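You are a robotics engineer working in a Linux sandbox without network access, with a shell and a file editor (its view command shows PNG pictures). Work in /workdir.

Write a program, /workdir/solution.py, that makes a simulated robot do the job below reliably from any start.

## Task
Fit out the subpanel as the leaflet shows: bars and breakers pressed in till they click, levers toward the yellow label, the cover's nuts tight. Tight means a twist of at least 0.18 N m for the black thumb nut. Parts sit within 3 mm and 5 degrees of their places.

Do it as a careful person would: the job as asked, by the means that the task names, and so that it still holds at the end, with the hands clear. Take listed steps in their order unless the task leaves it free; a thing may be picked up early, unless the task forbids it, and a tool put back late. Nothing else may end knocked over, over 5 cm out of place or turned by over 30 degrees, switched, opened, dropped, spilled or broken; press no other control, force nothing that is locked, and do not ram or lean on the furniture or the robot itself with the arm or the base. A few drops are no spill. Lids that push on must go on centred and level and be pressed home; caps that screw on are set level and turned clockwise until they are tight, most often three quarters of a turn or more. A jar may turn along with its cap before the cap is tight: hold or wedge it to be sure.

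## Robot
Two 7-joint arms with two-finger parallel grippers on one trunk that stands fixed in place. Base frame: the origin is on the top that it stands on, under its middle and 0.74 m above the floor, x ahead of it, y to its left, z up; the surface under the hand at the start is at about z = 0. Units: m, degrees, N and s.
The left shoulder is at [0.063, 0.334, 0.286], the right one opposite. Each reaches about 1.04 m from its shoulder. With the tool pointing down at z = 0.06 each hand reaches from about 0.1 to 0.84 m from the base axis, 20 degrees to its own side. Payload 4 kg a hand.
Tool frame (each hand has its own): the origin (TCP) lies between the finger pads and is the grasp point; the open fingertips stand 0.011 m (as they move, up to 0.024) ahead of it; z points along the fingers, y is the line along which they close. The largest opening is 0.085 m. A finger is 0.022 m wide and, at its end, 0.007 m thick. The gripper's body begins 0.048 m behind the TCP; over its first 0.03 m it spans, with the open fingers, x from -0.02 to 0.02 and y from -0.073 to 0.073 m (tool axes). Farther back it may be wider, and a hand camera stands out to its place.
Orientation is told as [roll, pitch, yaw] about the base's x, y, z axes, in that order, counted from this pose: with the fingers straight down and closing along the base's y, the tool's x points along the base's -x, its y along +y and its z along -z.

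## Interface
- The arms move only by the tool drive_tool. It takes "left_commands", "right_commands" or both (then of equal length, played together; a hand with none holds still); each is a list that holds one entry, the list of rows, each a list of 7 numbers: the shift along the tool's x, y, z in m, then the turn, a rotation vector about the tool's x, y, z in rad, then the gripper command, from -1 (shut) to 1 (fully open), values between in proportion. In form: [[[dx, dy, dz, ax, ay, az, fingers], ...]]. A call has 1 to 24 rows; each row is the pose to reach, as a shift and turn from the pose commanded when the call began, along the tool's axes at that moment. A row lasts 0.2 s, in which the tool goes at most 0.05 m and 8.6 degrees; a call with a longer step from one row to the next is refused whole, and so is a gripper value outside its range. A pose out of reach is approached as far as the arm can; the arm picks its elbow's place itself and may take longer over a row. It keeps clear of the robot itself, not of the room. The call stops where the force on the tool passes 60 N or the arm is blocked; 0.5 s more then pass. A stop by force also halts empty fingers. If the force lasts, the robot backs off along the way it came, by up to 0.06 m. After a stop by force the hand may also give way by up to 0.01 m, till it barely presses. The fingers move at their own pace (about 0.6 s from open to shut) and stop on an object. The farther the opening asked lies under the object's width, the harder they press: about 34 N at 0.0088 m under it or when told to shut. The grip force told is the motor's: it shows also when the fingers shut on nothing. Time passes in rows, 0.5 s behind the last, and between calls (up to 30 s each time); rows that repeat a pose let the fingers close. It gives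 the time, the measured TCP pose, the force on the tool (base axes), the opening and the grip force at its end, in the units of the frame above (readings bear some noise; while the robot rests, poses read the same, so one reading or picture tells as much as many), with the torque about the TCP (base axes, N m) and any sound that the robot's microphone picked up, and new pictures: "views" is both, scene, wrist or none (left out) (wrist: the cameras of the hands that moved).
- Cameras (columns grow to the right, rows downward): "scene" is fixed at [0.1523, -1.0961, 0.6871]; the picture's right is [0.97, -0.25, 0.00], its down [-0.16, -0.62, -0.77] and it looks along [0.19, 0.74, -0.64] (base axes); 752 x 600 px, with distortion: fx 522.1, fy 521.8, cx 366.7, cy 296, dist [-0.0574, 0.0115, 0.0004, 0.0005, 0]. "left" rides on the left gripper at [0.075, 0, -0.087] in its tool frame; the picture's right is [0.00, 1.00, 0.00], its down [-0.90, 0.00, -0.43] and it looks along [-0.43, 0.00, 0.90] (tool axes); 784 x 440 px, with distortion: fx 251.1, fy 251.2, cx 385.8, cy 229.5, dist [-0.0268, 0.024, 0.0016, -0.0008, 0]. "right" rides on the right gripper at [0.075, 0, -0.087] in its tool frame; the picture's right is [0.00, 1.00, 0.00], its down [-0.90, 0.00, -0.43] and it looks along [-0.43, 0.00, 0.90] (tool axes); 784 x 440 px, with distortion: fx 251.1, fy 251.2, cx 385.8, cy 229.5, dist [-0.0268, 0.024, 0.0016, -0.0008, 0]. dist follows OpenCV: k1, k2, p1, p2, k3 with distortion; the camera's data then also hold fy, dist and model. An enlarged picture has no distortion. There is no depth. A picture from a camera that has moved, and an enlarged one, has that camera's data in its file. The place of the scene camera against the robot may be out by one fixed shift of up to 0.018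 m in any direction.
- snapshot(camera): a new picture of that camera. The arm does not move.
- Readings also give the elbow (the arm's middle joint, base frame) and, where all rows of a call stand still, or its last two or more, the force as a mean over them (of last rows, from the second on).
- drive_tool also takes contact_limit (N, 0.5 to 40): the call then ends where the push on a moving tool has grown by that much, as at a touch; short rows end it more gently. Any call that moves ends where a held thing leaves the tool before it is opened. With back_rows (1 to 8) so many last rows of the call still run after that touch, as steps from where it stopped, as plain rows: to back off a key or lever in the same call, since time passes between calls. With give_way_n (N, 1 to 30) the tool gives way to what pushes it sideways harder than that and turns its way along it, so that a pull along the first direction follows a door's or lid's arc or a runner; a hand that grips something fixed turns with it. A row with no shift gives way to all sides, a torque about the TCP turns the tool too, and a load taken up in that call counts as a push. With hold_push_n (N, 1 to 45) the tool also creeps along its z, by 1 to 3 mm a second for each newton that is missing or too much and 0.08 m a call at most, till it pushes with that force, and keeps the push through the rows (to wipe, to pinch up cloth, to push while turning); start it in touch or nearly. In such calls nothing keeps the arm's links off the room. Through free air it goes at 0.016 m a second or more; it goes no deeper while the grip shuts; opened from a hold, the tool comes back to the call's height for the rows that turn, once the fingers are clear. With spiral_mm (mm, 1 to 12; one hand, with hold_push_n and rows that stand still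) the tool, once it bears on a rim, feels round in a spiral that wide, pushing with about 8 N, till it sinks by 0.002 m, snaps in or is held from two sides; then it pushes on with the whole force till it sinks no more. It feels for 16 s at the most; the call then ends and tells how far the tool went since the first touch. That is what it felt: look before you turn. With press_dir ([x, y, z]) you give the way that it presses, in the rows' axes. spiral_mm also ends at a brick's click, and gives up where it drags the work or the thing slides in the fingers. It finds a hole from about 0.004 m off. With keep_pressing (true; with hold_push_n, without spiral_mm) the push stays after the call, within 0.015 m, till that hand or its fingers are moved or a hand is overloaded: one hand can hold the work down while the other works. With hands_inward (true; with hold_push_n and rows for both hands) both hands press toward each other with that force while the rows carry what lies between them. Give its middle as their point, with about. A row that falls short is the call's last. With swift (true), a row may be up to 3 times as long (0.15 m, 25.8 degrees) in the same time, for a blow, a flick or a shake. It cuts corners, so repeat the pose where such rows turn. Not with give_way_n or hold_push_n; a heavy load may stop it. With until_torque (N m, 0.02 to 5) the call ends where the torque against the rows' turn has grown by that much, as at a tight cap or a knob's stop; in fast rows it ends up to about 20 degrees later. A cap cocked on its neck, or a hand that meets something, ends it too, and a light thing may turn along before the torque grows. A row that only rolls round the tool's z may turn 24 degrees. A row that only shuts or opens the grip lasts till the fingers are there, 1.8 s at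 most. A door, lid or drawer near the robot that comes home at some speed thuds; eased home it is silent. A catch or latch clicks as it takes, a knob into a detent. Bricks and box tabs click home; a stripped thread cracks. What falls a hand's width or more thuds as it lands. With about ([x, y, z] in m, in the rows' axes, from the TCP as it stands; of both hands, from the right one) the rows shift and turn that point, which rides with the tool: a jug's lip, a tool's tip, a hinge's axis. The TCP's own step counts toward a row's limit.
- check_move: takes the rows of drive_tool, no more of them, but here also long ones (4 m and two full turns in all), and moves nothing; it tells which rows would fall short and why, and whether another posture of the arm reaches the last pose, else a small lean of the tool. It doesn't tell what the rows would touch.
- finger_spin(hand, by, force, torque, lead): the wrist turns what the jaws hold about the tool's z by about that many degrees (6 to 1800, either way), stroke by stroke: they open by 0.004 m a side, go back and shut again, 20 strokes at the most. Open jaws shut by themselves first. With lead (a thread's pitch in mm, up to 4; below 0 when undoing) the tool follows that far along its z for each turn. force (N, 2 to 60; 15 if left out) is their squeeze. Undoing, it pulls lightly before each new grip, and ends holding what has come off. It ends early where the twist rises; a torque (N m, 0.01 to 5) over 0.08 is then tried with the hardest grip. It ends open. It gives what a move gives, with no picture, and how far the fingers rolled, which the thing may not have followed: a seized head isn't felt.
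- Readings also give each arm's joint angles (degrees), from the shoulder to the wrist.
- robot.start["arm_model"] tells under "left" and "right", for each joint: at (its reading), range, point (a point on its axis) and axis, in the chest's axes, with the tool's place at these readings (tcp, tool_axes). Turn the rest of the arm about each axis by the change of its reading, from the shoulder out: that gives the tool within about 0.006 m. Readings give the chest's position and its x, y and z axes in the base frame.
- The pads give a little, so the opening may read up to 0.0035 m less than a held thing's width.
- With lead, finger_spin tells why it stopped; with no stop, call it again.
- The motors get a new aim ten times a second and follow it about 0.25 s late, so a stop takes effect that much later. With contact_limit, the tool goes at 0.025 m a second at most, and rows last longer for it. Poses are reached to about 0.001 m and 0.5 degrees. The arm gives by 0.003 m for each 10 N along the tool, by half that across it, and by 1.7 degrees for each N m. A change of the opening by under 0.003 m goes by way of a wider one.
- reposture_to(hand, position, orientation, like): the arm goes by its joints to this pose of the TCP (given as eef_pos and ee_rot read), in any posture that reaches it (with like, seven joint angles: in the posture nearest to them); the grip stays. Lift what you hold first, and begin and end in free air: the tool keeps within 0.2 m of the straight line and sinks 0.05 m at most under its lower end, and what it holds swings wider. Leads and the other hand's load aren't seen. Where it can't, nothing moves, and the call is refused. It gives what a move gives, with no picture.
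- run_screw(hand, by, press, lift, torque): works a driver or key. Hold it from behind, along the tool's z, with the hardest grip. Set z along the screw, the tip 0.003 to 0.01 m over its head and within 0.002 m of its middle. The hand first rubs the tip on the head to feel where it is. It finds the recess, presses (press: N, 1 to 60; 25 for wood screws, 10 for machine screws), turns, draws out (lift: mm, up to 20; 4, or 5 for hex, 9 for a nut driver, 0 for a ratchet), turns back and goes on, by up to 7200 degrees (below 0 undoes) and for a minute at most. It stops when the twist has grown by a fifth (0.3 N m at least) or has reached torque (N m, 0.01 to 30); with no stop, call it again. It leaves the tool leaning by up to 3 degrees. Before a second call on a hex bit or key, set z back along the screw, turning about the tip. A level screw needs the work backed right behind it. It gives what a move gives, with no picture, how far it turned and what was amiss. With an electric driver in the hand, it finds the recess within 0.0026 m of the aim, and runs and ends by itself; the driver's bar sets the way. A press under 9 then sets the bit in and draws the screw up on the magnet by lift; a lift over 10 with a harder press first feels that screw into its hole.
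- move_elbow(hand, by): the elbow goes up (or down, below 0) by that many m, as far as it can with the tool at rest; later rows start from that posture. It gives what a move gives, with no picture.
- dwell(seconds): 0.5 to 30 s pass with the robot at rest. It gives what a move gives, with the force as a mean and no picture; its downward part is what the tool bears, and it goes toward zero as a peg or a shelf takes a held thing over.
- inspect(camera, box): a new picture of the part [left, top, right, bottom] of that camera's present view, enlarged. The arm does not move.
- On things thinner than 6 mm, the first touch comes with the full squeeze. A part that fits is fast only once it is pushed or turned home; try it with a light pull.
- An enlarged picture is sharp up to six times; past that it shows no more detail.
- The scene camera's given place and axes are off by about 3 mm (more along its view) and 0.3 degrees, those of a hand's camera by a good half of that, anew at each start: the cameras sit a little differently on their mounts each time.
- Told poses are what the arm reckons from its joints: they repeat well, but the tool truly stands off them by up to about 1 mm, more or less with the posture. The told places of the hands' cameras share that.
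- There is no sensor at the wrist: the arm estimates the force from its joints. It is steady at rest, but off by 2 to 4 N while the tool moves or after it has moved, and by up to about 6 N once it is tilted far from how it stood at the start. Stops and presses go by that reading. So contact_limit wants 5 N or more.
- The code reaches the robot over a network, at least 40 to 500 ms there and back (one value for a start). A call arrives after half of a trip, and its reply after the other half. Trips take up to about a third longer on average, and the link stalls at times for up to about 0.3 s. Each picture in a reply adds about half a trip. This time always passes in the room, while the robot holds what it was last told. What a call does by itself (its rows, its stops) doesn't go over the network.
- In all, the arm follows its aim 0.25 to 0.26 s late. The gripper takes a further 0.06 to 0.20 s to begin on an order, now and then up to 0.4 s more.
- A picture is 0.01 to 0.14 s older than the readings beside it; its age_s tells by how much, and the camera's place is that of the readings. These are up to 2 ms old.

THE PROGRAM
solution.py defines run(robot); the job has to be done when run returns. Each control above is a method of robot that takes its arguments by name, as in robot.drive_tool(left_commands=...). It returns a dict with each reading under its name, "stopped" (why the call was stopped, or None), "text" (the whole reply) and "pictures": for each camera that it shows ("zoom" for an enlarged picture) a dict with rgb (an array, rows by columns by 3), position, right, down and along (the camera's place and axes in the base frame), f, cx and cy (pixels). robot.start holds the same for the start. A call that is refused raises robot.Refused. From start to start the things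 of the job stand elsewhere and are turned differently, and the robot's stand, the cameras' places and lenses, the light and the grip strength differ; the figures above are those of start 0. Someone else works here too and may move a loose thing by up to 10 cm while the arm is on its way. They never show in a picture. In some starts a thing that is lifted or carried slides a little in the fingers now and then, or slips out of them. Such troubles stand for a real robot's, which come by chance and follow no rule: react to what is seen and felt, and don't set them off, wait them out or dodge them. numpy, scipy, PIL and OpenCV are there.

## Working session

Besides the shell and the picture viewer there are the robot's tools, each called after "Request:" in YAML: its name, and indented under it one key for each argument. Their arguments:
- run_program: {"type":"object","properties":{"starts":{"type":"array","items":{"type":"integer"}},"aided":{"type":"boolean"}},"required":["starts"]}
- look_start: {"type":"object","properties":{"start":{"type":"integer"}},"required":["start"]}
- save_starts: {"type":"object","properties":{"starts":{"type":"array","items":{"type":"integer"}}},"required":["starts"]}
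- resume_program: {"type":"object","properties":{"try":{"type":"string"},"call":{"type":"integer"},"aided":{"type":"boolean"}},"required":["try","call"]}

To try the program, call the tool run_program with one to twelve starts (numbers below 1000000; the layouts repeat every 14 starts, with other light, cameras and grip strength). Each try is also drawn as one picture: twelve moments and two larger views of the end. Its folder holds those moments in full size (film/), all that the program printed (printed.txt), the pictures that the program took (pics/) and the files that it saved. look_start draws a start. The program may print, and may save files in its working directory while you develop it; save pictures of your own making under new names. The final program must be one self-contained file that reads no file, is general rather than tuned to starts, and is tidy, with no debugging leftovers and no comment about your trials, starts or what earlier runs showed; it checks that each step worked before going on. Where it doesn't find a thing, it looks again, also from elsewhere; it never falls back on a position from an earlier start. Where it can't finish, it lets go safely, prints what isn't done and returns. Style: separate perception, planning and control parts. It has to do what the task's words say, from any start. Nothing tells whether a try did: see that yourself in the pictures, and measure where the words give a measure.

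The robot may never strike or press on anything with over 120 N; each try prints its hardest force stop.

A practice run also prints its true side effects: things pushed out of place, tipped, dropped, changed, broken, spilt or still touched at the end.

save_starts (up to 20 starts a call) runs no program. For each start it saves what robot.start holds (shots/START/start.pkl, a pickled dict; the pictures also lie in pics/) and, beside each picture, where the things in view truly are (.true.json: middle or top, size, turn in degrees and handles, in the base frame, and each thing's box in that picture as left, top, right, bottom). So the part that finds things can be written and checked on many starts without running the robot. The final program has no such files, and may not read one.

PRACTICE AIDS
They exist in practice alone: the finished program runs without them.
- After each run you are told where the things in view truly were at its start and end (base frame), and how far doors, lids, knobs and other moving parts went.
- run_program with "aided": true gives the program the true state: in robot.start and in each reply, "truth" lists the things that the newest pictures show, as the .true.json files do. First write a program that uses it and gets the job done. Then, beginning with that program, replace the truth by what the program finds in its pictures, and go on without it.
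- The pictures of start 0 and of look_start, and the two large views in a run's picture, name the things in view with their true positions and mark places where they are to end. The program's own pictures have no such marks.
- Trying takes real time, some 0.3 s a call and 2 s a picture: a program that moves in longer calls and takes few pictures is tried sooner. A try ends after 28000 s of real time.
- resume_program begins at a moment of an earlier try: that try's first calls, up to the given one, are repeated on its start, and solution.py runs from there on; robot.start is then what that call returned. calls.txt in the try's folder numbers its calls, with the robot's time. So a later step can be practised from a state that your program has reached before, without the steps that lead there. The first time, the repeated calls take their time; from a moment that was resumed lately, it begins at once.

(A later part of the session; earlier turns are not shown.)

```bash
cd /workdir; cat src/00_head.py src/10_shape.py src/15_models.py src/17_kinds.py
```

```text
"""Fit out the subpanel: bars, breakers, grommets, cover and thumb nuts, in the leaflet's order.

The file has five parts: geometry and the models of the things, perception, planning, control, and the job itself.
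Poses are 4 x 4 matrices in the base frame, lengths are in metres (the models' tables are in millimetres).
"""
import collections
import contextlib
import functools
import itertools
import math
import re

import cv2
import numpy as np
from scipy.spatial.distance import cdist
from scipy.spatial.transform import Rotation

MM = 0.001
UP = np.array([0.0, 0.0, 1.0])
TOOL_DOWN = np.diag([-1.0, 1.0, -1.0])


class Trouble(Exception):
    """A step did not work out."""


# ======================================================================================================================
# Geometry
# ======================================================================================================================

def frame(position=(0, 0, 0), axes=None):
    pose = np.eye(4)
    pose[:3, 3] = position
    if axes is not None:
        pose[:3, :3] = axes
    return pose


def shift(x=0.0, y=0.0, z=0.0):
    return frame((x, y, z))


def rotation(vector):
    return cv2.Rodrigues(np.asarray(vector, float))[0]


def rotation_vector(axes):
    return Rotation.from_matrix(axes).as_rotvec()


def turn(axis, degrees):
    return frame(axes=rotation(np.eye(3)['xyz'.index(axis)] * math.radians(degrees)))


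def standing(x, y, z, yaw):
    return shift(x, y, z) @ turn('z', yaw)


def inverse(pose):
    axes = pose[:3, :3].T
    return frame(-axes @ pose[:3, 3], axes)


def carry(pose, points):
    return np.asarray(points) @ pose[:3, :3].T + pose[:3, 3]


def nudged(pose, twist, pivot):
    """The pose moved by (x, y, z) and turned by a rotation vector, both in the pivot's frame."""
    return pivot @ frame(twist[:3], rotation(twist[3:])) @ inverse(pivot) @ pose


def pointing_down(x, y, z, yaw):
    return standing(x, y, z, yaw) @ frame(axes=TOOL_DOWN)


def yaw_of(pose):
    return math.degrees(math.atan2(pose[1, 0], pose[0, 0]))


def tilt_of(pose):
    return math.degrees(math.acos(np.clip(pose[2, 2], -1, 1)))


def distance(a, b):
    return float(np.linalg.norm(a[:3, 3] - b[:3, 3]))


def angle_between(a, b):
    return math.degrees(np.linalg.norm(rotation_vector(a[:3, :3].T @ b[:3, :3])))


def unit(vectors):
    return vectors / np.maximum(np.linalg.norm(vectors, axis=-1, keepdims=True), 1e-12)


def blend(a, b, share):
    spin = rotation_vector(a[:3, :3].T @ b[:3, :3])
    return frame(a[:3, 3] + share * (b[:3, 3] - a[:3, 3]), a[:3, :3] @ rotation(share * spin))


# ======================================================================================================================
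# Models of the things
# ======================================================================================================================

COLOURS = {
    'table': (215, 160, 100), 'hand': (30, 27, 24), 'black': (40, 38, 35), 'grey': (125, 118, 108),
    'rim': (195, 182, 168), 'plate': (210, 198, 185), 'board': (190, 120, 60), 'copper': (245, 150, 65),
    'red': (195, 35, 28), 'yellow': (235, 180, 35), 'blue': (45, 90, 180), 'green': (50, 145, 55),
    'white': (238, 230, 212), 'steel': (205, 195, 182), 'brass': (225, 175, 60), 'pale': (205, 208, 215), 'shade': (132, 128, 122)}
MATERIALS = list(COLOURS)
PALETTE = np.array(list(COLOURS.values()), float)
TABLE, HAND = MATERIALS.index('table'), MATERIALS.index('hand')


def box(material, x, y, z):
    """A box; each side is a (from, to) pair or a width about the middle, in millimetres."""
    spans = [sorted(s) if np.ndim(s) else (-s / 2, s / 2) for s in (x, y, z)]
    return MATERIALS.index(material), False, np.array(spans, float).T * MM


def drum(material, x, y, diameter, z):
    """An upright cylinder."""
    r = diameter / 2
    return MATERIALS.index(material), True, np.array([(x - r, x + r), (y - r, y + r), z], float).T * MM


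class Shape:
    """A rigid thing made of boxes and upright cylinders, with points spread along its edges."""

    def __init__(self, solids, spacing=3.0):
        self.solids, self.spacing = solids, spacing
        self.material = np.array([s[0] for s in solids])
        self.round = np.array([s[1] for s in solids])
        self.low, self.high = (np.array([s[2][i] for s in solids]) for i in (0, 1))
        self.middle = (self.low.min(0) + self.high.max(0)) / 2
        self.size = self.high.max(0) - self.low.min(0)
        self.radius = np.linalg.norm(self.size) / 2
        self.corners = self.middle + self.size * np.array(list(itertools.product((-0.5, 0.5), repeat=3)))
        self.counts = np.maximum(np.round((self.high - self.low) / (spacing * MM)), 1).astype(int)
        points, tangents = [], []
        for low, high, is_round, count in zip(self.low, self.high, self.round, self.counts):
            if is_round:
                angle = np.linspace(0, 2 * np.pi, max(10, 3 * count[0]), endpoint=False)
                ring = np.stack([np.cos(angle), np.sin(angle), 0 * angle], 1)
                for z in (low[2], high[2]):
                    points.append(np.r_[(low + high)[:2] / 2, z] + ring * (high - low)[0] / 2)
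                    tangents.append(np.cross(UP, ring))
                continue
            for axis, a, b in itertools.product(range(3), (low, high), (low, high)):
                edge = np.empty((count[axis], 3))
                edge[:, axis] = low[axis] + (high - low)[axis] * (np.arange(count[axis]) + 0.5) / count[axis]
                edge[:, (axis + 1) % 3], edge[:, (axis + 2) % 3] = a[(axis + 1) % 3], b[(axis + 2) % 3]
                if (high - low)[axis] > 1.5 * MM:
                    points.append(edge)
                    tangents.append(np.tile(np.eye(3)[axis], (count[axis], 1)))
        self.points, self.tangents = np.vstack(points), np.vstack(tangents)

    def joined(self, other, offset):
        """This shape with another one fixed to it."""
        return Shape(self.solids + [(*solid[:2], solid[2] + offset) for solid in other.solids], self.spacing)

    def edges(self, eye):
        """Edge points and their directions, with the cylinders' outlines as seen from the eye."""
        points, tangents = [self.points], [self.tangents]
        for low, high, count in zip(self.low[self.round], self.high[self.round], self.counts[self.round]):
            centre, radius = (low + high)[:2] / 2, (high - low)[0] / 2
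            away = eye[:2] - centre
            spread = math.acos(min(1.0, radius / max(np.linalg.norm(away), 1e-9)))
            z = low[2] + (high - low)[2] * (np.arange(count[2]) + 0.5) / count[2]
            for angle in math.atan2(away[1], away[0]) + np.array([-spread, spread]):
                x, y = centre + radius * np.array([math.cos(angle), math.sin(angle)])
                points.append(np.stack([x + 0 * z, y + 0 * z, z], 1))
                tangents.append(np.tile(UP, (len(z), 1)))
        return np.vstack(points), np.vstack(tangents)

    def cast(self, eye, rays):
        """For unit rays from the eye: how far each goes before it meets the shape, and the material there."""
        depth, material = np.full(len(rays), np.inf), np.full(len(rays), TABLE)
        to_middle = self.middle - eye
        close = np.flatnonzero(np.linalg.norm(np.cross(rays, to_middle), axis=1) < self.radius)
        if not len(close):
            return depth, material
        rays = np.where(np.abs(rays[close]) < 1e-9, 1e-9, rays[close])
        enter, leave = -np.inf, np.inf
        for axis in range(3):
            a = (self.low[:, axis] - eye[axis])[None] / rays[:, axis, None]
            b = (self.high[:, axis] - eye[axis])[None] / rays[:, axis, None]
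            enter, leave = np.maximum(enter, np.minimum(a, b)), np.minimum(leave, np.maximum(a, b))
        if self.round.any():
            offset = eye[:2] - (self.low + self.high)[self.round, :2] / 2
            radius = (self.high - self.low)[self.round, 0] / 2
            a, b = (rays[:, :2] ** 2).sum(1)[:, None], rays[:, :2] @ offset.T
            square = b * b - a * ((offset ** 2).sum(1) - radius ** 2)
            root = np.sqrt(np.maximum(square, 0))
            enter[:, self.round] = np.where(square > 0, np.maximum(enter[:, self.round], (-b - root) / a), np.inf)
            leave[:, self.round] = np.minimum(leave[:, self.round], (-b + root) / a)
        enter = np.where((enter < leave) & (enter > 0), enter, np.inf)
        first = enter.argmin(1)
        depth[close] = enter[np.arange(len(rays)), first]
        material[close] = np.where(np.isfinite(depth[close]), self.material[first], TABLE)
        return depth, material

    def gap(self, points):
        """Distance from each point to the shape; below zero inside."""
        off = np.abs(points[:, None] - (self.low + self.high) / 2)
        half = (self.high - self.low) / 2
        over = off - half
        radial = np.linalg.norm(off[:, self.round, :2], axis=2) - half[self.round, 0]
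        over[:, self.round, 0], over[:, self.round, 1] = radial, np.minimum(radial, 0)
        return (np.linalg.norm(np.maximum(over, 0), axis=2) + np.minimum(over.max(2), 0)).min(1)


# The housing's frame: x along the row of slots, left to right as seen from the yellow label, which is on the -y wall.
SLOT_PITCH, RIM_HEIGHT, STUD_TOP = 25.4, 71.0, 87.0
STUDS = ((-134.2, -74.0), (134.2, 74.0))


def housing_shape():
    solids = [box('board', 340, 224, (0, 19.7)), box('table', 340, 224, (19.7, 20)), box('grey', 309, 193, (20, 24)),
              box('black', 211.5, 76, (24, 29.3))]
    for side, (x, y) in zip((-1, 1), STUDS):
        ends = (side * 155.1, side * 151.1)
        for material, wall, notch in (('grey', (20, 70.7), (20, 44.1)), ('rim', (70.7, RIM_HEIGHT), (44.1, 44.4))):
            solids += [box(material, 310.2, (side * 97.1, side * 93.1), wall), box(material, ends, 31, notch),
                       box(material, ends, (15.5, 93.1), wall), box(material, ends, (-93.1, -15.5), wall)]
        solids += [drum('grey', x, y, 18.2, (24, 70.7)), drum('rim', x, y, 18.2, (70.7, RIM_HEIGHT)),
                   drum('steel', x, y, 6, (RIM_HEIGHT, STUD_TOP - 1)),
                   box('black', 211.5, (side * 38, side * 43.1), (24, 38)),
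                   box('black', 117.3, (side * 55.45, side * 76.75), (24, 33.8))]
    for i in range(9):
        x = (i - 4) * SLOT_PITCH
        solids.append(box('black', (x - 0.8, x + 0.8), 76, (29.3, 36)))
    for i in range(8):
        x, y = (i - 3.5) * SLOT_PITCH, 10 * (-1) ** i
        solids.append(box('copper', (x - 7, x + 7), (y - 14.3, y + 14.3), (29.3, 29.55)))
    return Shape(solids, 5)


def cover_shape():
    solids = []
    for side in (-1, 1):
        solids.append(box('black', 69, (side * 55.5, side * 66.5), (3, 21)))
        for material, z in (('grey', (0, 2.7)), ('plate', (2.7, 3))):
            solids += [box(material, 310, (side * 26.2, side * 97), z), box(material, (side * 103.5, side * 155), 52.4, z)]
    return Shape(solids, 4)


def breaker_shape(colour, poles=1):
    """The lever is toward -y."""
    extra = (poles - 1) * SLOT_PITCH
    solids = [box('black', 22.6 + extra, 74.6, (0, 9)), box('black', 24.5 + extra, 75, (9, 40)),
              box(colour, 24.3 + extra, 49.8, (40, 55)), box('white', 19.2, (4.5, 19.7), (55, 55.1)),
              box('black', 12.2 + extra, (-16.7, -9.7), (55, 65))]
    solids += [drum('brass', (i - (poles - 1) / 2) * SLOT_PITCH, -31.4, 7.1, (40, 40.5)) for i in range(poles)]
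    return Shape(solids, 2.5)


def bar_shape(base, strip, screws, sides=None):
    solids = [drum(screws, (i - 3.5) * 12.1, 0, 5.6, (23.2, 24)) for i in range(8)]
    for material, length, width, low, high in ((base, 110, 14, 0, 14.5), (strip, 98.3, 8.4, 14.5, 23.2)):
        if sides:
            solids.append(box(sides, length, width, (low, high - 0.1)))
        solids.append(box(material, length, width, (high - 0.1 if sides else low, high)))
    return Shape(solids, np.array([3, 0.7, 1.5]))


def grommet_shape():
    cheeks = [box('black', (side * 2.55, side * 7.6), 40.2, (0, 30)) for side in (-1, 1)]
    rings = [box('black', (side * 7.6, side * 8.3), 16, (8, 22)) for side in (-1, 1)]
    return Shape(cheeks + rings + [box('black', 5.1, 30, (4.5, 30))], 1.5)


def nut_shape():
    return Shape([drum('black', 0, 0, 26.1, (7.5, 21)), drum('brass', 0, 0, 14, (0.05, 7.5)), drum('black', 0, 0, 6, (0, 1))], 1.5)


def leaflet_shape():
    """The card, with its origin in the middle of the lower edge and y up its slope."""
    return Shape([box('white', 420, (0, 328), (-2, 0))], 12)


def leaflet_pose(x, y, yaw):
    return standing(x, y, 0, yaw) @ turn('x', 54)


HOUSING, LEAFLET = housing_shape(), leaflet_shape()
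MAST_FOOT = Shape([drum('grey', 0, 0, 104, (0, 60)), box('black', (-110, 76), 52, (0, 106))], 20)

# The gripper, in the tool's frame.
FULL_OPENING = 0.0853
CAMERA_ON_TOOL = frame((0.075, 0, -0.087), Rotation.from_matrix([[0, -0.903, -0.429], [1, 0, 0], [0, -0.429, 0.903]]).as_matrix())


def fingertip(opening):
    """How far the fingertips stand ahead of the TCP."""
    return (math.sqrt(57.5 ** 2 - (37 - (FULL_OPENING - opening) / MM / 2) ** 2) - 33) * MM


@functools.cache
def gripper_shape(opening_mm, camera=True, pad=0.0):
    """The gripper at an opening; `pad` makes it thicker all round."""
    inner, tip = opening_mm / 2, fingertip(opening_mm * MM) / MM

    def part(width, y, z):
        return box('hand', width + 2 * pad, (min(y) - pad, max(y) + pad), (min(z) - pad, max(z) + pad))

    solids = [part(30, (-22, 22), (-60, -45)), part(30, (-40, 40), (-95, -60)), drum('hand', 0, 0, 76, (-160, -95))]
    for s in (-1, 1):
        solids += [part(22, (s * inner, s * (inner + 7)), (tip - 37.5, tip)),
                   part(16, (s * (inner + 7), s * (inner + 12.5)), (tip - 38, tip - 6)),
                   part(27, (s * inner, s * (inner + 18)), (tip - 42, tip - 37.5)),
                   part(30, (s * inner, s * (inner + 31)), (tip - 54, tip - 42))]
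        for share in (0.2, 0.5, 0.8):
            y, z = inner + 7 + share * (6 - inner), tip - 45 + share * (-33 - tip)
            solids.append(part(39, (s * (y - 9), s * (y + 9)), (z - 9, z + 9)))
            y, z = inner + 25 + share * (33 - inner), tip - 50 + share * (-28 - tip)
            solids.append(part(16, (s * (y - 9), s * (y + 9)), (z - 9, z + 9)))
    if camera:
        solids += [box('hand', (63, 94), 32, (-113, -77)), box('hand', (-55, -30), 30, (-118, -77)),
                   box('hand', (30, 79), 96, (-172, -126))]
    return Shape(solids, 7)



# A grip closes along the thing's y, turned by `facing`, on faces `width` apart; the fingertips pass `centre` by `bite`.
Grip = collections.namedtuple('Grip', 'centre facing width bite')
ALONG_X, ALONG_Y, ALONG_Z = turn('z', 90), np.eye(4), turn('x', 90)


class Kind:
    """What is known of a sort of part beforehand. Lengths are given in millimetres.

    `mark` is the colour that gives it away and `patches` are where that shows. `grips` serve for fitting it and
    `spare_grips` for moving it about. `tumbles` are the turns from upright in which it can lie, in groups: the later
    the group, the more trips it can take to right it. `turns` are those in which it fits its seat. It begins to engage
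    `lead_in` over its seat, and is lowered that far `aside` of its neighbour.
    """

    def __init__(self, name, shape, mark, patches, grips, spare_grips=(), tumbles=(), turns=(0, 180), clicks=False,
                 lead_in=0, aside=0, thread=0):
        self.name, self.shape, self.mark, self.turns, self.clicks = name, shape, mark, turns, clicks
        self.patches, self.lead_in, self.aside, self.thread = np.array(patches) * MM, lead_in * MM, aside * MM, thread * MM
        self.grips, self.spare_grips = ([Grip(np.array(c) * MM, facing, w * MM, b * MM) for c, facing, w, b in group]
                                        for group in (grips, spare_grips))
        self.rest_groups = [[self.resting(turn(*tumble)) for tumble in group] for group in ([('x', 0)], *tumbles)]
        self.rests = sum(self.rest_groups, [])

    def resting(self, pose):
        middle = carry(pose, self.shape.middle)
        return shift(-middle[0], -middle[1], -carry(pose, self.shape.points)[:, 2].min()) @ pose

    def rest_of(self, pose):
        """The rest that is most like the way a part so posed lies."""
        return max(self.rests, key=lambda rest: rest[2, :3] @ pose[2, :3] + 2 * rest[2, 2] * pose[2, 2] - rest[2, 2] ** 2)

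    def better_rests(self, rest):
        return sum(itertools.takewhile(lambda group: not any(other is rest for other in group), self.rest_groups), [])

    def nearest_alike(self, pose, earlier):
        """Of the poses in which the part looks the same as in this one, the nearest to an earlier pose."""
        alike = (pose @ turn('z', degrees) for degrees in (range(360) if self.thread else self.turns))
        return min(alike, key=lambda other: angle_between(other, earlier))


def breaker_kind(colour, poles=1):
    across = 24.5 + (poles - 1) * SLOT_PITCH
    return Kind(f'{colour} breaker', breaker_shape(colour, poles), colour, [(0, -3, 50)], [((0, 0, 48), ALONG_Y, 49.8, 7)],
                [((0, 0, 42), ALONG_X, across, 10), ((0, 0, 22), ALONG_X, across, 8), ((0, 0, 22), ALONG_Y, 75, 8)],
                [[('y', 90), ('y', -90), ('x', 90), ('x', -90)]], turns=(0,), clicks=True, lead_in=9, aside=1.5)


def bar_kind(name, patches, *materials):
    return Kind(name, bar_shape(*materials), materials[0], [(x, 0, 14) for x in patches], [((0, 0, 19), ALONG_Y, 8.4, 2.5)],
                [*(((x, 0, 9), ALONG_Y, 14, 4) for x in (0, -30, 30)), *(((x, 0, 12), ALONG_Z, 24, 3) for x in (-30, 30))],
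                [[('y', 90), ('y', -90)], [('x', 90)]], clicks=True, lead_in=5)


RED, YELLOW, BLUE, DOUBLE = breaker_kind('red'), breaker_kind('yellow'), breaker_kind('blue'), breaker_kind('green', 2)
GROUND_BAR = bar_kind('green bar', (-50, 0, 50), 'green', 'copper', 'steel')
NEUTRAL_BAR = bar_kind('white bar', (0,), 'pale', 'pale', 'shade', 'shade')
GROMMET = Kind('grommet', grommet_shape(), 'black', [(0, 0, 15)], [((0, 0, 22), ALONG_X, 15, 6.5)], [((0, 0, 17), ALONG_Y, 40, 6)],
               [[('y', 90), ('x', 90), ('x', -90)], [('x', 180)]], lead_in=31)
NUT = Kind('thumb nut', nut_shape(), 'black', [(0, 0, 14)], [((0, 0, 14), turn('z', yaw), 26, 3) for yaw in range(0, 180, 15)], (),
           [[('y', 51)], [('y', 90)], [('y', 180)]], turns=range(0, 360, 30), lead_in=13, thread=6)
COVER = Kind('cover', cover_shape(), 'plate', [(0, 0, 3)], [((0, y, 12), ALONG_Y, 11, 6) for y in (-61, 61)], lead_in=24)
THREAD_PITCH, TABLE_LEVEL, TABLE_WIDTH = 1 * MM, -0.5 * MM, 1.245

# The leaflet's steps: each part with its seat in the housing's frame (millimetres).
ROW = (RED, YELLOW, BLUE, RED, BLUE, YELLOW)
STEPS = [(GROUND_BAR, (0, -66.1, 32)), (NEUTRAL_BAR, (0, 66.1, 32)), (DOUBLE, (-3 * SLOT_PITCH, 0, 30)),
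         *((kind, ((i - 1.5) * SLOT_PITCH, 0, 30)) for i, kind in enumerate(ROW)),
         (GROMMET, (-153.1, 0, 41)), (GROMMET, (153.1, 0, 41)), (COVER, (0, 0, 71.8)),
         *((NUT, (x, y, 75)) for x, y in STUDS)]


class Thing:
    """Something on the table, where it was last seen."""

    def __init__(self, shape, pose, kind=None, score=0.0):
        self.shape, self.pose, self.kind, self.score = shape, pose, kind, score

    @property
    def middle(self):
        return carry(self.pose, self.shape.middle)

    @property
    def corners(self):
        return carry(self.pose, self.shape.corners)

    @property
    def level(self):
        return carry(self.pose, self.shape.points)[:, 2].min()


class Table:
    """All that has been seen. Until the leaflet is found, a slope across the whole table stands in for it."""

    def __init__(self):
        self.housing, self.parts, self.span, self.room = None, [], (-0.9, 0.9), np.empty((0, 3))
        self.mast = Thing(MAST_FOOT, np.eye(4))
        self.leaflet = Thing(Shape([box('white', 2000, (0, 328), (-2, 0))], 50), leaflet_pose(0.48, 0, -90))

    def holds(self, point):
        return 0.02 < point[0] < 0.64 and self.span[0] < point[1] < self.span[1]

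    def things(self, without=()):
        return [t for t in (self.housing, self.leaflet, self.mast, *self.parts) if t is not None and t not in without]

    def bodies(self, without=()):
        return [(t.shape, t.pose) for t in self.things(without)]
```

```bash
cd /workdir; cat src/20_fit.py src/30_find.py
```

```text
# ======================================================================================================================
# Perception: pictures, and models fitted to their edges
# ======================================================================================================================

class Picture:
    """One picture from a hand's camera. `fix` corrects the told camera pose; the gripper hides a part of the view."""

    def __init__(self, data, fix, tool, opening):
        self.rgb = np.asarray(data['rgb'])
        self.smooth = cv2.GaussianBlur(self.rgb, (0, 0), 0.7)
        axes = np.array([data['right'], data['down'], data['along']], float).T
        self.told = frame(data['position'], Rotation.from_matrix(axes).as_matrix())
        self.focal = np.array([data['f'], data.get('fy', data['f'])], float)
        self.centre = np.array([data['cx'], data['cy']], float)
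        self.size = np.array(self.rgb.shape[1::-1])
        self.fix, self.tool = fix, tool
        self.hand = [(gripper_shape(round(opening / MM), camera=False, pad=1.5), tool)]

    @property
    def pose(self):
        return nudged(self.told, self.fix, self.told)

    @property
    def eye(self):
        return self.pose[:3, 3]

    def project(self, points, pose=None):
        local = carry(inverse(self.pose if pose is None else pose), points)
        return self.centre + self.focal * local[..., :2] / np.maximum(local[..., 2:], 1e-3)

    def rays(self, pixels):
        flat = (np.asarray(pixels, float).reshape(-1, 2) - self.centre) / self.focal
        return unit(np.c_[flat, np.ones(len(flat))]) @ self.pose[:3, :3].T

    def on_level(self, pixels, z):
        """Where the pixels' rays meet the level z."""
        rays = self.rays(pixels)
        return self.eye + rays * ((z - self.eye[2]) / np.minimum(rays[:, 2], -1e-3))[:, None]

    def holds(self, pixels, border=2):
        return ((pixels > border) & (pixels < self.size - 1 - border)).all(-1)

    def shown(self, bodies):
        """A mask of the pixels in which any of these bodies, or the hand, should show."""
        pixels = np.stack(np.meshgrid(*(np.arange(1.5, n, 4) for n in self.size)), -1)
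        depth = cast([*bodies, *self.hand], self.eye, self.rays(pixels))[0].reshape(pixels.shape[:2])
        mask = cv2.dilate(np.isfinite(depth).astype(np.uint8), np.ones((3, 3), np.uint8))
        return cv2.resize(mask, tuple(self.size.tolist()), interpolation=cv2.INTER_NEAREST) > 0

    def logs(self):
        return np.ascontiguousarray(np.log(self.smooth + np.float32(8)).transpose(2, 0, 1))

    def coolness(self):
        """About zero on wood, higher on white, grey and black, lower in the shadows on wood."""
        cool = self.logs[2] - self.logs[0]
        return cool - np.percentile(cool, 25)

    def colours(self):
        """Masks of the colours that tell the parts apart."""
        red, green, blue = self.logs
        bright = self.smooth.max(2) / np.percentile(self.smooth.max(2), 80)
        masks = {'red': (red - green > 0.8) & (green - blue < 0.5), 'green': (green - red > 0.05) & (2 * green - red - blue > 0.35) & (green > blue),
                 'blue': (blue - green > 0.15) & (blue - red > 0.4),
                 'yellow': (green - blue > 0.65) & (red - green < 0.42 * (green - blue)) & (bright > 0.4)}
        dark = (bright < 0.15) | ((bright < 0.4) & (self.coolness > 0))
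        return {**masks, 'black': dark & ~np.any(list(masks.values()), 0), 'pale': (self.coolness > 0.25) & (bright > 0.4),
                'brass': (red - blue > 0.5) & (bright > 0.45)}


def sample(image, pixels):
    pixels = pixels.astype(np.float32)
    return cv2.remap(image, pixels[..., 0], pixels[..., 1], cv2.INTER_LINEAR, borderMode=cv2.BORDER_REPLICATE).astype(np.float32)


def cast(bodies, eye, rays):
    """The depth and material that each ray meets first among (shape, pose) pairs."""
    depth, material = np.full(len(rays), np.inf), np.full(len(rays), TABLE)
    for shape, pose in bodies:
        found, kind = shape.cast(carry(inverse(pose), eye), rays @ pose[:3, :3])
        material, depth = np.where(found < depth, kind, material), np.minimum(found, depth)
    return depth, material


class Outline:
    """The edge points of a posed shape that a picture should show, each with the change of colour across it."""

    LEAST_CONTRAST = 45

    def __init__(self, picture, shape, pose, others=()):
        self.picture, eye = picture, picture.eye
        local, tangents = shape.edges(carry(inverse(pose), eye))
        index = np.flatnonzero(picture.holds(picture.project(carry(pose, local)), 3))
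        points = carry(pose, local[index])
        reach = np.linalg.norm(points - eye, axis=1)
        rays = unit(points - eye)
        bodies = [(shape, pose), *others, *picture.hand]
        seen = cast(bodies, eye, rays)[0] > reach - 0.4 * MM
        across = np.cross(rays, tangents[index] @ pose[:3, :3].T)
        seen &= np.linalg.norm(across, axis=1) > 0.25
        index, points, reach, rays, across = index[seen], points[seen], reach[seen], rays[seen], unit(across[seen])
        steps = np.array([-2.2, -0.3, 0.3, 2.2])[:, None, None] / picture.focal[0]
        sides = cast(bodies, eye, unit(rays + steps * across).reshape(-1, 3))[1].reshape(4, -1)
        change = PALETTE[sides[2]] - PALETTE[sides[1]]
        keep = (sides[0] == sides[1]) & (sides[2] == sides[3]) & (sides != HAND).all(0)
        keep &= np.linalg.norm(change, axis=1) > self.LEAST_CONTRAST
        self.index, self.sides, self.change = index[keep], sides[1:3, keep], unit(change[keep])
        self.local, points = local[self.index], points[keep]
        self.pixels = picture.project(points)
        self.along = unit(picture.project(points + 1e-4 * tangents[self.index] @ pose[:3, :3].T) - self.pixels)
        aside = (picture.project(points + 1e-4 * across[keep]) - self.pixels) / 1e-4
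        normal = self.along[:, ::-1] * (1, -1)
        self.normal = normal * np.sign((normal * aside).sum(1))[:, None]
        self.scale = float(np.median(np.abs((normal * aside).sum(1)))) if len(points) else 1.0

    def __len__(self):
        return len(self.local)

    def profiles(self, reach):
        """How steeply the colour changes in the expected way, at offsets (pixels) across each edge point."""
        step = max(0.5, reach / 30)
        offsets = np.arange(-math.ceil(reach / step) - 2, math.ceil(reach / step) + 3) * step
        line = self.pixels[:, None] + offsets[:, None] * self.normal[:, None]
        colour = sum(sample(self.picture.smooth, line + k * self.along[:, None]) for k in (-1.5, 0, 1.5)) / 3
        level = (colour * self.change[:, None]).sum(2)
        span = 2 if step < 0.8 else 1
        slope = level[:, 2 + span:level.shape[1] - 2 + span] - level[:, 2 - span:-2 - span]
        return offsets[2:-2], slope

    def strength(self, slope):
        """Slopes as shares from 0 to 1, high only at the steepest place around."""
        around = cv2.dilate(slope.astype(np.float32), np.ones((1, 9), np.uint8))
        return np.clip(slope / np.maximum(around, 1e-3), 0, 1) ** 3 * np.clip((slope - 3) / 22, 0, 1)

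    def match(self, reach):
        """The offset of the best edge within reach of each point, and a weight for it."""
        offsets, slope = self.profiles(reach)
        peaks = np.zeros_like(slope)
        peaks[:, 1:-1] = np.where((slope[:, 1:-1] >= slope[:, :-2]) & (slope[:, 1:-1] > slope[:, 2:]), slope[:, 1:-1], 0)
        best = np.clip((np.sqrt(np.maximum(peaks, 0)) * np.exp(-0.5 * (offsets / reach) ** 2)).argmax(1), 1, len(offsets) - 2)
        rows = np.arange(len(best))
        a, b, c = slope[rows, best - 1], slope[rows, best], slope[rows, best + 1]
        fine = np.clip((c - a) / np.maximum(2 * (2 * b - a - c), 1e-6), -0.5, 0.5)
        return offsets[best] + fine * (offsets[1] - offsets[0]), np.clip((peaks[rows, best] - 4) / 25, 0, 1)

    def offsets(self, pose, camera=None):
        """How far (pixels) the edge points move across their edges with another pose of the thing or the camera."""
        return ((self.picture.project(carry(pose, self.local), camera) - self.pixels) * self.normal).sum(1)


# A pose, and the share of the edges expected there that were found.
Fit = collections.namedtuple('Fit', 'pose score')


def twists(**ranges):
    """A grid of twists; each of x, y, z (mm) and rx, ry, rz (degrees) is given as (reach, step)."""
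    axes = []
    for name, size in zip(('x', 'y', 'z', 'rx', 'ry', 'rz'), spreads(1, 1, 1, 1, 1, 1)):
        reach, step = ranges.get(name, (0, 1))
        axes.append(np.arange(-int(reach / step), int(reach / step) + 1) * step * size)
    return np.stack(np.meshgrid(*axes), -1).reshape(-1, 6)


def spreads(x, y, z, rx, ry, rz):
    return np.r_[np.array([x, y, z]) * MM, np.radians([rx, ry, rz])]


def vote(pictures, shape, pose, grid, others=(), pivot=None):
    """The best of the poses that the grid's twists lead to, by the edges that each would explain."""
    pivot = frame(carry(pose, shape.middle)) if pivot is None else pivot
    total, count = np.zeros(len(grid)), 0
    for picture in pictures:
        outline = Outline(picture, shape, pose, others)
        if len(outline) < 5:
            continue
        slopes = np.stack([outline.offsets(nudged(pose, 1e-4 * e, pivot)) for e in np.eye(6)], 1) / 1e-4
        thin = max(1, len(outline) // 300)
        moved = slopes[::thin] @ grid.T
        offsets, slope = outline.profiles(min(np.abs(moved).max() + 2, 150))
        step = offsets[1] - offsets[0]
        blur = max(2, round(1.2 * MM * outline.scale / step))
        strength = cv2.dilate(outline.strength(slope)[::thin], np.ones((1, blur | 1), np.uint8))
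        strength = cv2.GaussianBlur(strength, (0, 0), sigmaX=0.5 * blur + 0.3, sigmaY=0.01)
        cells = np.clip(np.round((moved - offsets[0]) / step), 0, len(offsets) - 1).astype(np.int32)
        total += np.take_along_axis(strength, cells, 1).sum(0) * thin
        count += len(outline)
    return Fit(nudged(pose, grid[total.argmax()], pivot), total.max() / (count + 10)) if count else Fit(pose, 0.0)


def refine(pictures, shape, pose, spread, others=(), pivot=None, reaches=(2.5, 1.5, 0.8, 0.6), camera_spread=None):
    """Draw the pose onto the pictures' edges, sought within each of `reaches` (mm) in turn.

    `spread` tells how far the pose may stray. With `camera_spread`, the correction that the pictures share is fitted too.
    """
    pivot = frame(carry(pose, shape.middle)) if pivot is None else pivot
    state, score = np.zeros(6), 0.0
    if camera_spread is not None:
        state, spread = np.r_[state, pictures[0].fix], np.r_[spread, camera_spread]
    for reach in reaches:
        outlines = [o for o in (Outline(p, shape, nudged(pose, state[:6], pivot), others) for p in pictures) if len(o) >= 5]
        if not outlines:
            return Fit(pose, 0.0)

        def moved(s):
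            cameras = [nudged(o.picture.told, s[6:], o.picture.told) if len(s) > 6 else None for o in outlines]
            return np.concatenate([o.offsets(nudged(pose, s[:6], pivot), c) for o, c in zip(outlines, cameras)])

        slopes = np.stack([moved(state + 1e-5 * e) for e in np.eye(len(state))], 1) / 1e-5
        reach_px = [max(2.0, reach * MM * o.scale) for o in outlines]
        found, weight = (np.concatenate(v) for v in zip(*[o.match(r) for o, r in zip(outlines, reach_px)]))
        width = np.concatenate([np.full(len(o), r) for o, r in zip(outlines, reach_px)])
        noise = np.concatenate([np.full(len(o), 1.0 + 0.3 * MM * o.scale) for o in outlines])
        change = np.zeros(len(state))
        for narrow in (1.0, 0.6, 0.4, 0.4):
            w = weight / (1 + ((found - slopes @ change) / (narrow * width)) ** 2) ** 2 / noise ** 2
            normal = slopes.T @ (w[:, None] * slopes) + np.diag(spread ** -2.0)
            change = np.linalg.solve(normal, slopes.T @ (w * found) - state / spread ** 2)
        state = state + change
        if camera_spread is not None:
            pictures[0].fix[:] = state[6:]
        hit = np.abs(found - slopes @ change) < noise
        score = float((np.minimum(1.5 * weight, 1) * hit).sum() / (len(hit) + 5))
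    return Fit(nudged(pose, state[:6], pivot), score)


# ======================================================================================================================
# Perception: finding the things
# ======================================================================================================================

LEAST_SCORE = 0.42


class TopView:
    """The table from straight above, sharp at one level, pieced together from pictures."""

    CELL = 0.003

    def __init__(self, pictures, level, x=(-0.06, 0.72), y=(-0.9, 0.9)):
        self.pictures = pictures
        self.points = np.stack(np.broadcast_arrays(np.arange(*x, self.CELL)[None], np.arange(*y, self.CELL)[:, None], level), -1)
        self.pixels = [p.project(self.points) for p in pictures]
        slant = np.stack([np.where(p.holds(pixels) & (sample(p.shown([]).astype(np.uint8), pixels) == 0),
                                   np.linalg.norm(self.points - p.eye, axis=2) / (p.eye[2] - level), np.inf)
                          for p, pixels in zip(pictures, self.pixels)])
        self.source, self.seen = slant.argmin(0), slant.min(0) < 2

    def of(self, feature):
        """The map of a feature, which is a function of a picture."""
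        layers = np.stack([sample(feature(p), pixels) for p, pixels in zip(self.pictures, self.pixels)])
        return np.take_along_axis(layers, self.source[None], 0)[0]

    def slabs(self, feature, length, width, yaws=range(0, 180, 4), flanks=((0, 1), (0, -1), (1, 0), (-1, 0)), without=()):
        """Poses of the rectangles in which a feature stands most clearly higher than on their flanks."""
        seen = self.seen & (self.of(lambda p: p.shown(without).astype(np.uint8)) == 0)
        layers = np.dstack([self.of(feature) * seen, seen]).astype(np.float32)
        side = int(math.hypot(*seen.shape))
        cells, rim = np.maximum(np.round((np.array([length, width]) - 0.004) / self.CELL), 1).astype(int), 4
        found = []
        for yaw in yaws:
            warp = cv2.getRotationMatrix2D((seen.shape[1] / 2, seen.shape[0] / 2), yaw, 1)
            warp[:, 2] += (side - np.array(seen.shape[::-1])) / 2
            turned = cv2.warpAffine(layers, warp, (side, side))

            def mean(size, least_seen):
                total = cv2.blur(turned, tuple(size.tolist()))
                return np.where(total[..., 1] > least_seen, total[..., 0] / np.maximum(total[..., 1], 0.01), np.nan)

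            around = [mean(np.array([rim, cells[1]]), 0.2), mean(np.array([cells[0], rim]), 0.2)]
            inside, steps = mean(cells, 0.6), []
            for flank in flanks:
                offset = np.array(flank) * ((cells + rim) // 2 + 2)
                steps.append(inside - np.roll(around[abs(flank[1])], -offset[::-1], (0, 1)))
            steps = np.clip(np.nan_to_num(steps), -0.1, 0.8)
            score = cv2.blur((steps.min(0) + steps.mean(0)).astype(np.float32), (3, 3))
            for _ in range(3):
                _, best, _, peak = cv2.minMaxLoc(score)
                cv2.circle(score, peak, 15, -1, -1)
                x, y = cv2.invertAffineTransform(warp) @ (*peak, 1) * self.CELL + self.points[0, 0, :2]
                found.append((best, standing(x, y, 0, yaw)))
        poses = []
        for _, pose in sorted(found, key=lambda f: -f[0]):
            if all(distance(pose, p) > 0.03 for p in poses):
                poses.append(pose)
        return poses[:4]


def paleness(picture):
    return np.clip(picture.coolness, 0, 0.5)


def darkness(picture):
    return -np.log(picture.smooth[..., 2] + np.float32(25))


def best_views(pictures, point, count):
    """The pictures that show the point from most nearly above."""
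    showing = [p for p in pictures if p.holds(p.project(point), 12)]
    return sorted(showing, key=lambda p: np.linalg.norm((p.eye - point)[:2]))[:count]


def settle_on(pictures, shape, guesses, others=(), reach=10, turn_reach=6):
    """The best fit near any of the guesses for something that rests on the table or on a tray."""
    grid = twists(x=(reach, 2), y=(reach, 2), rz=(turn_reach, min(turn_reach, math.degrees(0.002 / shape.radius))))
    fits = sorted((vote(pictures, shape, guess, grid, others) for guess in guesses), key=lambda f: -f.score)
    fits = [refine(pictures, shape, fit.pose, spreads(4, 4, 1.5, 0.1, 0.1, 6), others) for fit in fits[:2]]
    return max(fits, key=lambda f: f.score, default=Fit(np.eye(4), 0.0))


def find_large(pictures, shape, guesses):
    """The best fit in the two nearest views; as two cameras need not agree, it is judged in each view alone."""
    fits = [settle_on(best_views(pictures, guess[:3, 3], 2), shape, [guess], reach=16, turn_reach=4) for guess in guesses]
    best = max(fits, key=lambda f: f.score)
    alone = [settle_on([picture], shape, [best.pose], turn_reach=1) for picture in best_views(pictures, best.pose[:3, 3], 2)]
    return Fit(best.pose, max([best.score, sum(fit.score for fit in alone) / 2]))


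def find_housing(pictures, shape=HOUSING):
    """By its grey box or its dark row of slots. Which way round it stands is left open."""
    guesses = TopView(pictures, 0.06).slabs(paleness, 0.31, 0.194) + TopView(pictures, 0.034).slabs(darkness, 0.2115, 0.086)
    if shape is not HOUSING:
        guesses += [guess @ turn('z', 180) for guess in guesses]
    return find_large(pictures, shape, guesses)


def label_evidence(pictures, pose):
    """Above zero where the yellow label is on the front wall of the housing so posed, below where it is on the back."""
    evidence = 0.0
    for side in (1, -1):
        points = carry(pose, np.array([(x, -97.3 * side, z) for x in range(-40, 41, 5) for z in range(38, 56, 3)]) * MM)
        shares = []
        for picture in pictures:
            pixels, facing = picture.project(points), -side * unit(picture.eye - points.mean(0)) @ pose[:3, 1]
            if facing > 0.15 and picture.holds(pixels).all():
                column, row = np.round(pixels).astype(int).T
                if not picture.shown([])[row, column].any():
                    red, green, blue = picture.logs[:, row, column]
                    shares.append(np.mean((green - blue > 0.65) & (red - green < 0.6 * (green - blue))))
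        evidence += side * (max(shares, default=0.3) - 0.3)
    return evidence


def find_leaflet(pictures, known):
    """By the pale strip along its lower edge."""
    view = TopView(pictures, 0.008, x=(0.42, 0.67), y=(-0.6, 0.6))
    strip = view.slabs(paleness, 0.42, 0.02, range(-114, -64, 2), ((0, -1),), known)[0]
    pose = leaflet_pose(*carry(strip, (0, -0.007, 0))[:2], yaw_of(strip))
    return Fit(pose, settle_on(pictures, LEAFLET, [pose], known, reach=14, turn_reach=3).score)


def colour_agreement(picture, kind, pose, others):
    """How well the black and the telling colour of a part, so posed, match those in the picture.

    A nut's outline is much the same either way round, so black seen in the place of brass, or the reverse, weighs heavily.
    """
    pixels_per_mm = picture.focal[0] * MM / np.linalg.norm(picture.eye - pose[:3, 3])
    corners, step = picture.project(carry(pose, kind.shape.corners)), max(1, round(1.2 * pixels_per_mm))
    low, high = (np.clip(v, 0, picture.size - 1).astype(int) for v in (corners.min(0) - 4 * step, corners.max(0) + 4 * step))
    column, row = np.meshgrid(*(np.arange(a, b + 1, step) for a, b in zip(low, high)))
    rays = picture.rays(np.stack([column, row], -1))
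    depth, material = (v.reshape(row.shape) for v in cast([(kind.shape, pose)], picture.eye, rays))
    other_depth = cast([*others, *picture.hand], picture.eye, rays)[0].reshape(row.shape)
    counted = np.isinf(other_depth) | (depth < other_depth)
    agreement = []
    for colour in {kind.mark, 'black'} & {MATERIALS[m] for m in kind.shape.material} & set(picture.colours):
        expected, found = (material == MATERIALS.index(colour)) & counted, picture.colours[colour][row, column] & counted
        possible = np.isfinite(depth) if colour == 'pale' else expected
        shares = [(a & (cv2.dilate(b.astype(np.uint8), None) > 0)).sum() / (a.sum() + 5) for a, b in ((expected, found), (found, possible))]
        agreement.append(np.prod(shares))
    swapped = 0
    for expected, found in itertools.permutations(('black', 'brass')) if kind is NUT else ():
        core = cv2.erode(((material == MATERIALS.index(expected)) & counted).astype(np.uint8), None) > 0
        swapped += (core & picture.colours[found][row, column]).sum() / (np.isfinite(depth).sum() + 5)
    return float(np.mean(agreement)) * math.exp(-8 * swapped)


def judged(picture, kind, fit, others):
    return Thing(kind.shape, fit.pose, kind, fit.score ** 0.65 * colour_agreement(picture, kind, fit.pose, others) ** 0.35)


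def in_plain_view(picture, point, others):
    clear = cast([*others, *picture.hand], picture.eye, unit(point - picture.eye)[None])[0][0] > np.linalg.norm(point - picture.eye)
    return clear and picture.holds(picture.project(point), 25)


def seen_again(picture, part, others):
    """The part as another picture shows it near its place."""
    return judged(picture, part.kind, settle_on([picture], part.shape, [part.pose], others), others)


def part_on_ray(picture, kind, pixel, rests, others, level=0.002):
    """The best fit of a part that has a patch of its telling colour at this pixel."""
    found = []
    for rest, first in itertools.product(rests, (0, 180)):
        span = 360 // len(kind.turns) if abs(rest[2, 2]) > 0.99 else 360
        if first >= span:
            continue
        guesses = []
        for patch, yaw in itertools.product(kind.patches, range(first, min(first + 180, span), 20)):
            pose = standing(0, 0, level, yaw) @ rest
            centre = carry(pose, patch)
            guesses.append(shift(*(picture.on_level(pixel, centre[2])[0] - centre)) @ pose)
        fit = settle_on([picture], kind.shape, guesses, others, reach=min(12, kind.shape.radius / MM / 4), turn_reach=10)
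        found.append(judged(picture, kind, fit, others))
    return max(found, key=lambda t: t.score)


def blobs(picture, colour, others):
    """The middles of the patches of a colour that have a part's size and that no known thing explains."""
    pixels_per_mm = picture.focal[0] * MM / (picture.eye[2] - 0.03)
    mask = (picture.colours[colour] & ~picture.shown(others)).astype(np.uint8)
    size = cv2.getStructuringElement(cv2.MORPH_ELLIPSE, (round(6 * pixels_per_mm) | 1,) * 2)
    mask = cv2.morphologyEx(mask, cv2.MORPH_OPEN if colour == 'black' else cv2.MORPH_CLOSE, size)
    least, most = {'black': (200, 3000), 'green': (35, 6000)}.get(colour, (150, 6000))
    for contour in cv2.findContours(mask, cv2.RETR_EXTERNAL, cv2.CHAIN_APPROX_SIMPLE)[0]:
        moments = cv2.moments(cv2.convexHull(contour))
        if moments['m00'] > 0:
            pixel = np.array([moments['m10'], moments['m01']]) / moments['m00']
            spot = picture.on_level(pixel, 0.03)[0]
            area = moments['m00'] * (((spot - picture.eye) @ picture.pose[:3, 2]) / picture.focal[0] / MM) ** 2
            if least < area < most and picture.holds(pixel, 8):
                yield pixel


def find_parts(pictures, wanted, table):
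    """The wanted parts (a list of kinds) that show in the pictures besides the things known."""
    found, known = [], table.bodies()

    def keep(candidates):
        for part in sorted(candidates, key=lambda t: -t.score):
            alone = all(t.shape.gap(carry(inverse(t.pose), [part.middle]))[0] > 0.008 for t in found)
            if part.score > LEAST_SCORE and alone and sum(t.kind is part.kind for t in found) < wanted.count(part.kind):
                found.append(part)
                known.append((part.shape, part.pose))

    def explained(picture, pixel, candidates):
        bodies = [(t.shape, t.pose) for t in candidates if t.score > 0.8]
        return np.isfinite(cast(bodies, picture.eye, picture.rays(pixel))[0][0])

    if COVER in wanted:
        guesses = TopView(pictures, 0.007, y=table.span).slabs(darkness, 0.207, 0.052, without=known)
        fit = find_large(pictures, COVER.shape, [shift(z=0.003) @ guess for guess in guesses])
        keep([Thing(COVER.shape, fit.pose, COVER, fit.score)])
    for colour in ('green', 'blue', 'red', 'yellow', 'black', 'pale'):
        kinds = [kind for kind in dict.fromkeys(wanted) if kind.mark == colour]
        if not kinds:
            continue
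        if colour == 'pale':
            hiding = [body for body in known if body[0] is not COVER.shape]
            slabs = TopView(pictures, 0.018, y=table.span).slabs(paleness, 0.106, 0.014, range(0, 180, 6), without=hiding)
            seeds = [(p, p.project(spot)) for spot in (s[:3, 3] + 0.018 * UP for s in slabs) for p in best_views(pictures, spot, 2)]
        else:
            seeds = [(p, pixel) for p in pictures for pixel in blobs(p, colour, known) if table.holds(p.on_level(pixel, 0.03)[0])]
        candidates = []
        for picture, pixel in sorted(seeds, key=lambda seed: seed[0].rays(seed[1])[0, 2]):
            if not explained(picture, pixel, candidates):
                parts = [part_on_ray(picture, kind, pixel, kind.rests[:1], known) for kind in kinds]
                if 0.25 < max(t.score for t in parts) < 0.8:
                    tumbled = max((part_on_ray(picture, kind, pixel, kind.rests[1:], known) for kind in kinds), key=lambda t: t.score)
                    tumbled.score -= 0.08
                    parts.append(tumbled)
                candidates.append(max(parts, key=lambda t: t.score))
        keep(candidates)
    return found


def find_span(pictures):
    """Where the table ends to the right and to the left: between these ends the rows of the top view are bright."""
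    view = TopView(pictures, 0.0, x=(0.12, 0.54))
    y, profile = view.points[:, 0, 1], np.percentile(view.of(lambda p: p.smooth[..., 1]), 88, axis=1)
    bright = np.clip(profile / np.median(profile[np.abs(y) < 0.25]) - 0.62, -0.15, 0.15) * (view.seen.mean(1) > 0.7)
    middle = max(y[np.abs(y) < 0.35], key=lambda middle: bright[np.abs(y - middle) < TABLE_WIDTH / 2].sum())
    return middle - TABLE_WIDTH / 2, middle + TABLE_WIDTH / 2


def find_room(pictures, table):
    """Places on the bare wood, or under loose parts: x, y and how far the wood reaches around each."""
    view = TopView(pictures, 0.0, x=(0.05, 0.62), y=table.span)
    wood = cv2.medianBlur((np.abs(view.of(lambda p: p.coolness) - 0.03) < 0.26).astype(np.uint8), 9) > 0
    vacant = view.of(lambda p: p.shown([(t.shape, t.pose) for t in table.parts if t.kind is not COVER]).astype(np.uint8)) > 0
    room = cv2.distanceTransform(np.pad((wood | vacant) & view.seen, 1).astype(np.uint8), cv2.DIST_L2, 5)[1:-1, 1:-1]
    return np.dstack([view.points[..., :2], room * view.CELL])[::3, ::3].reshape(-1, 3)
```

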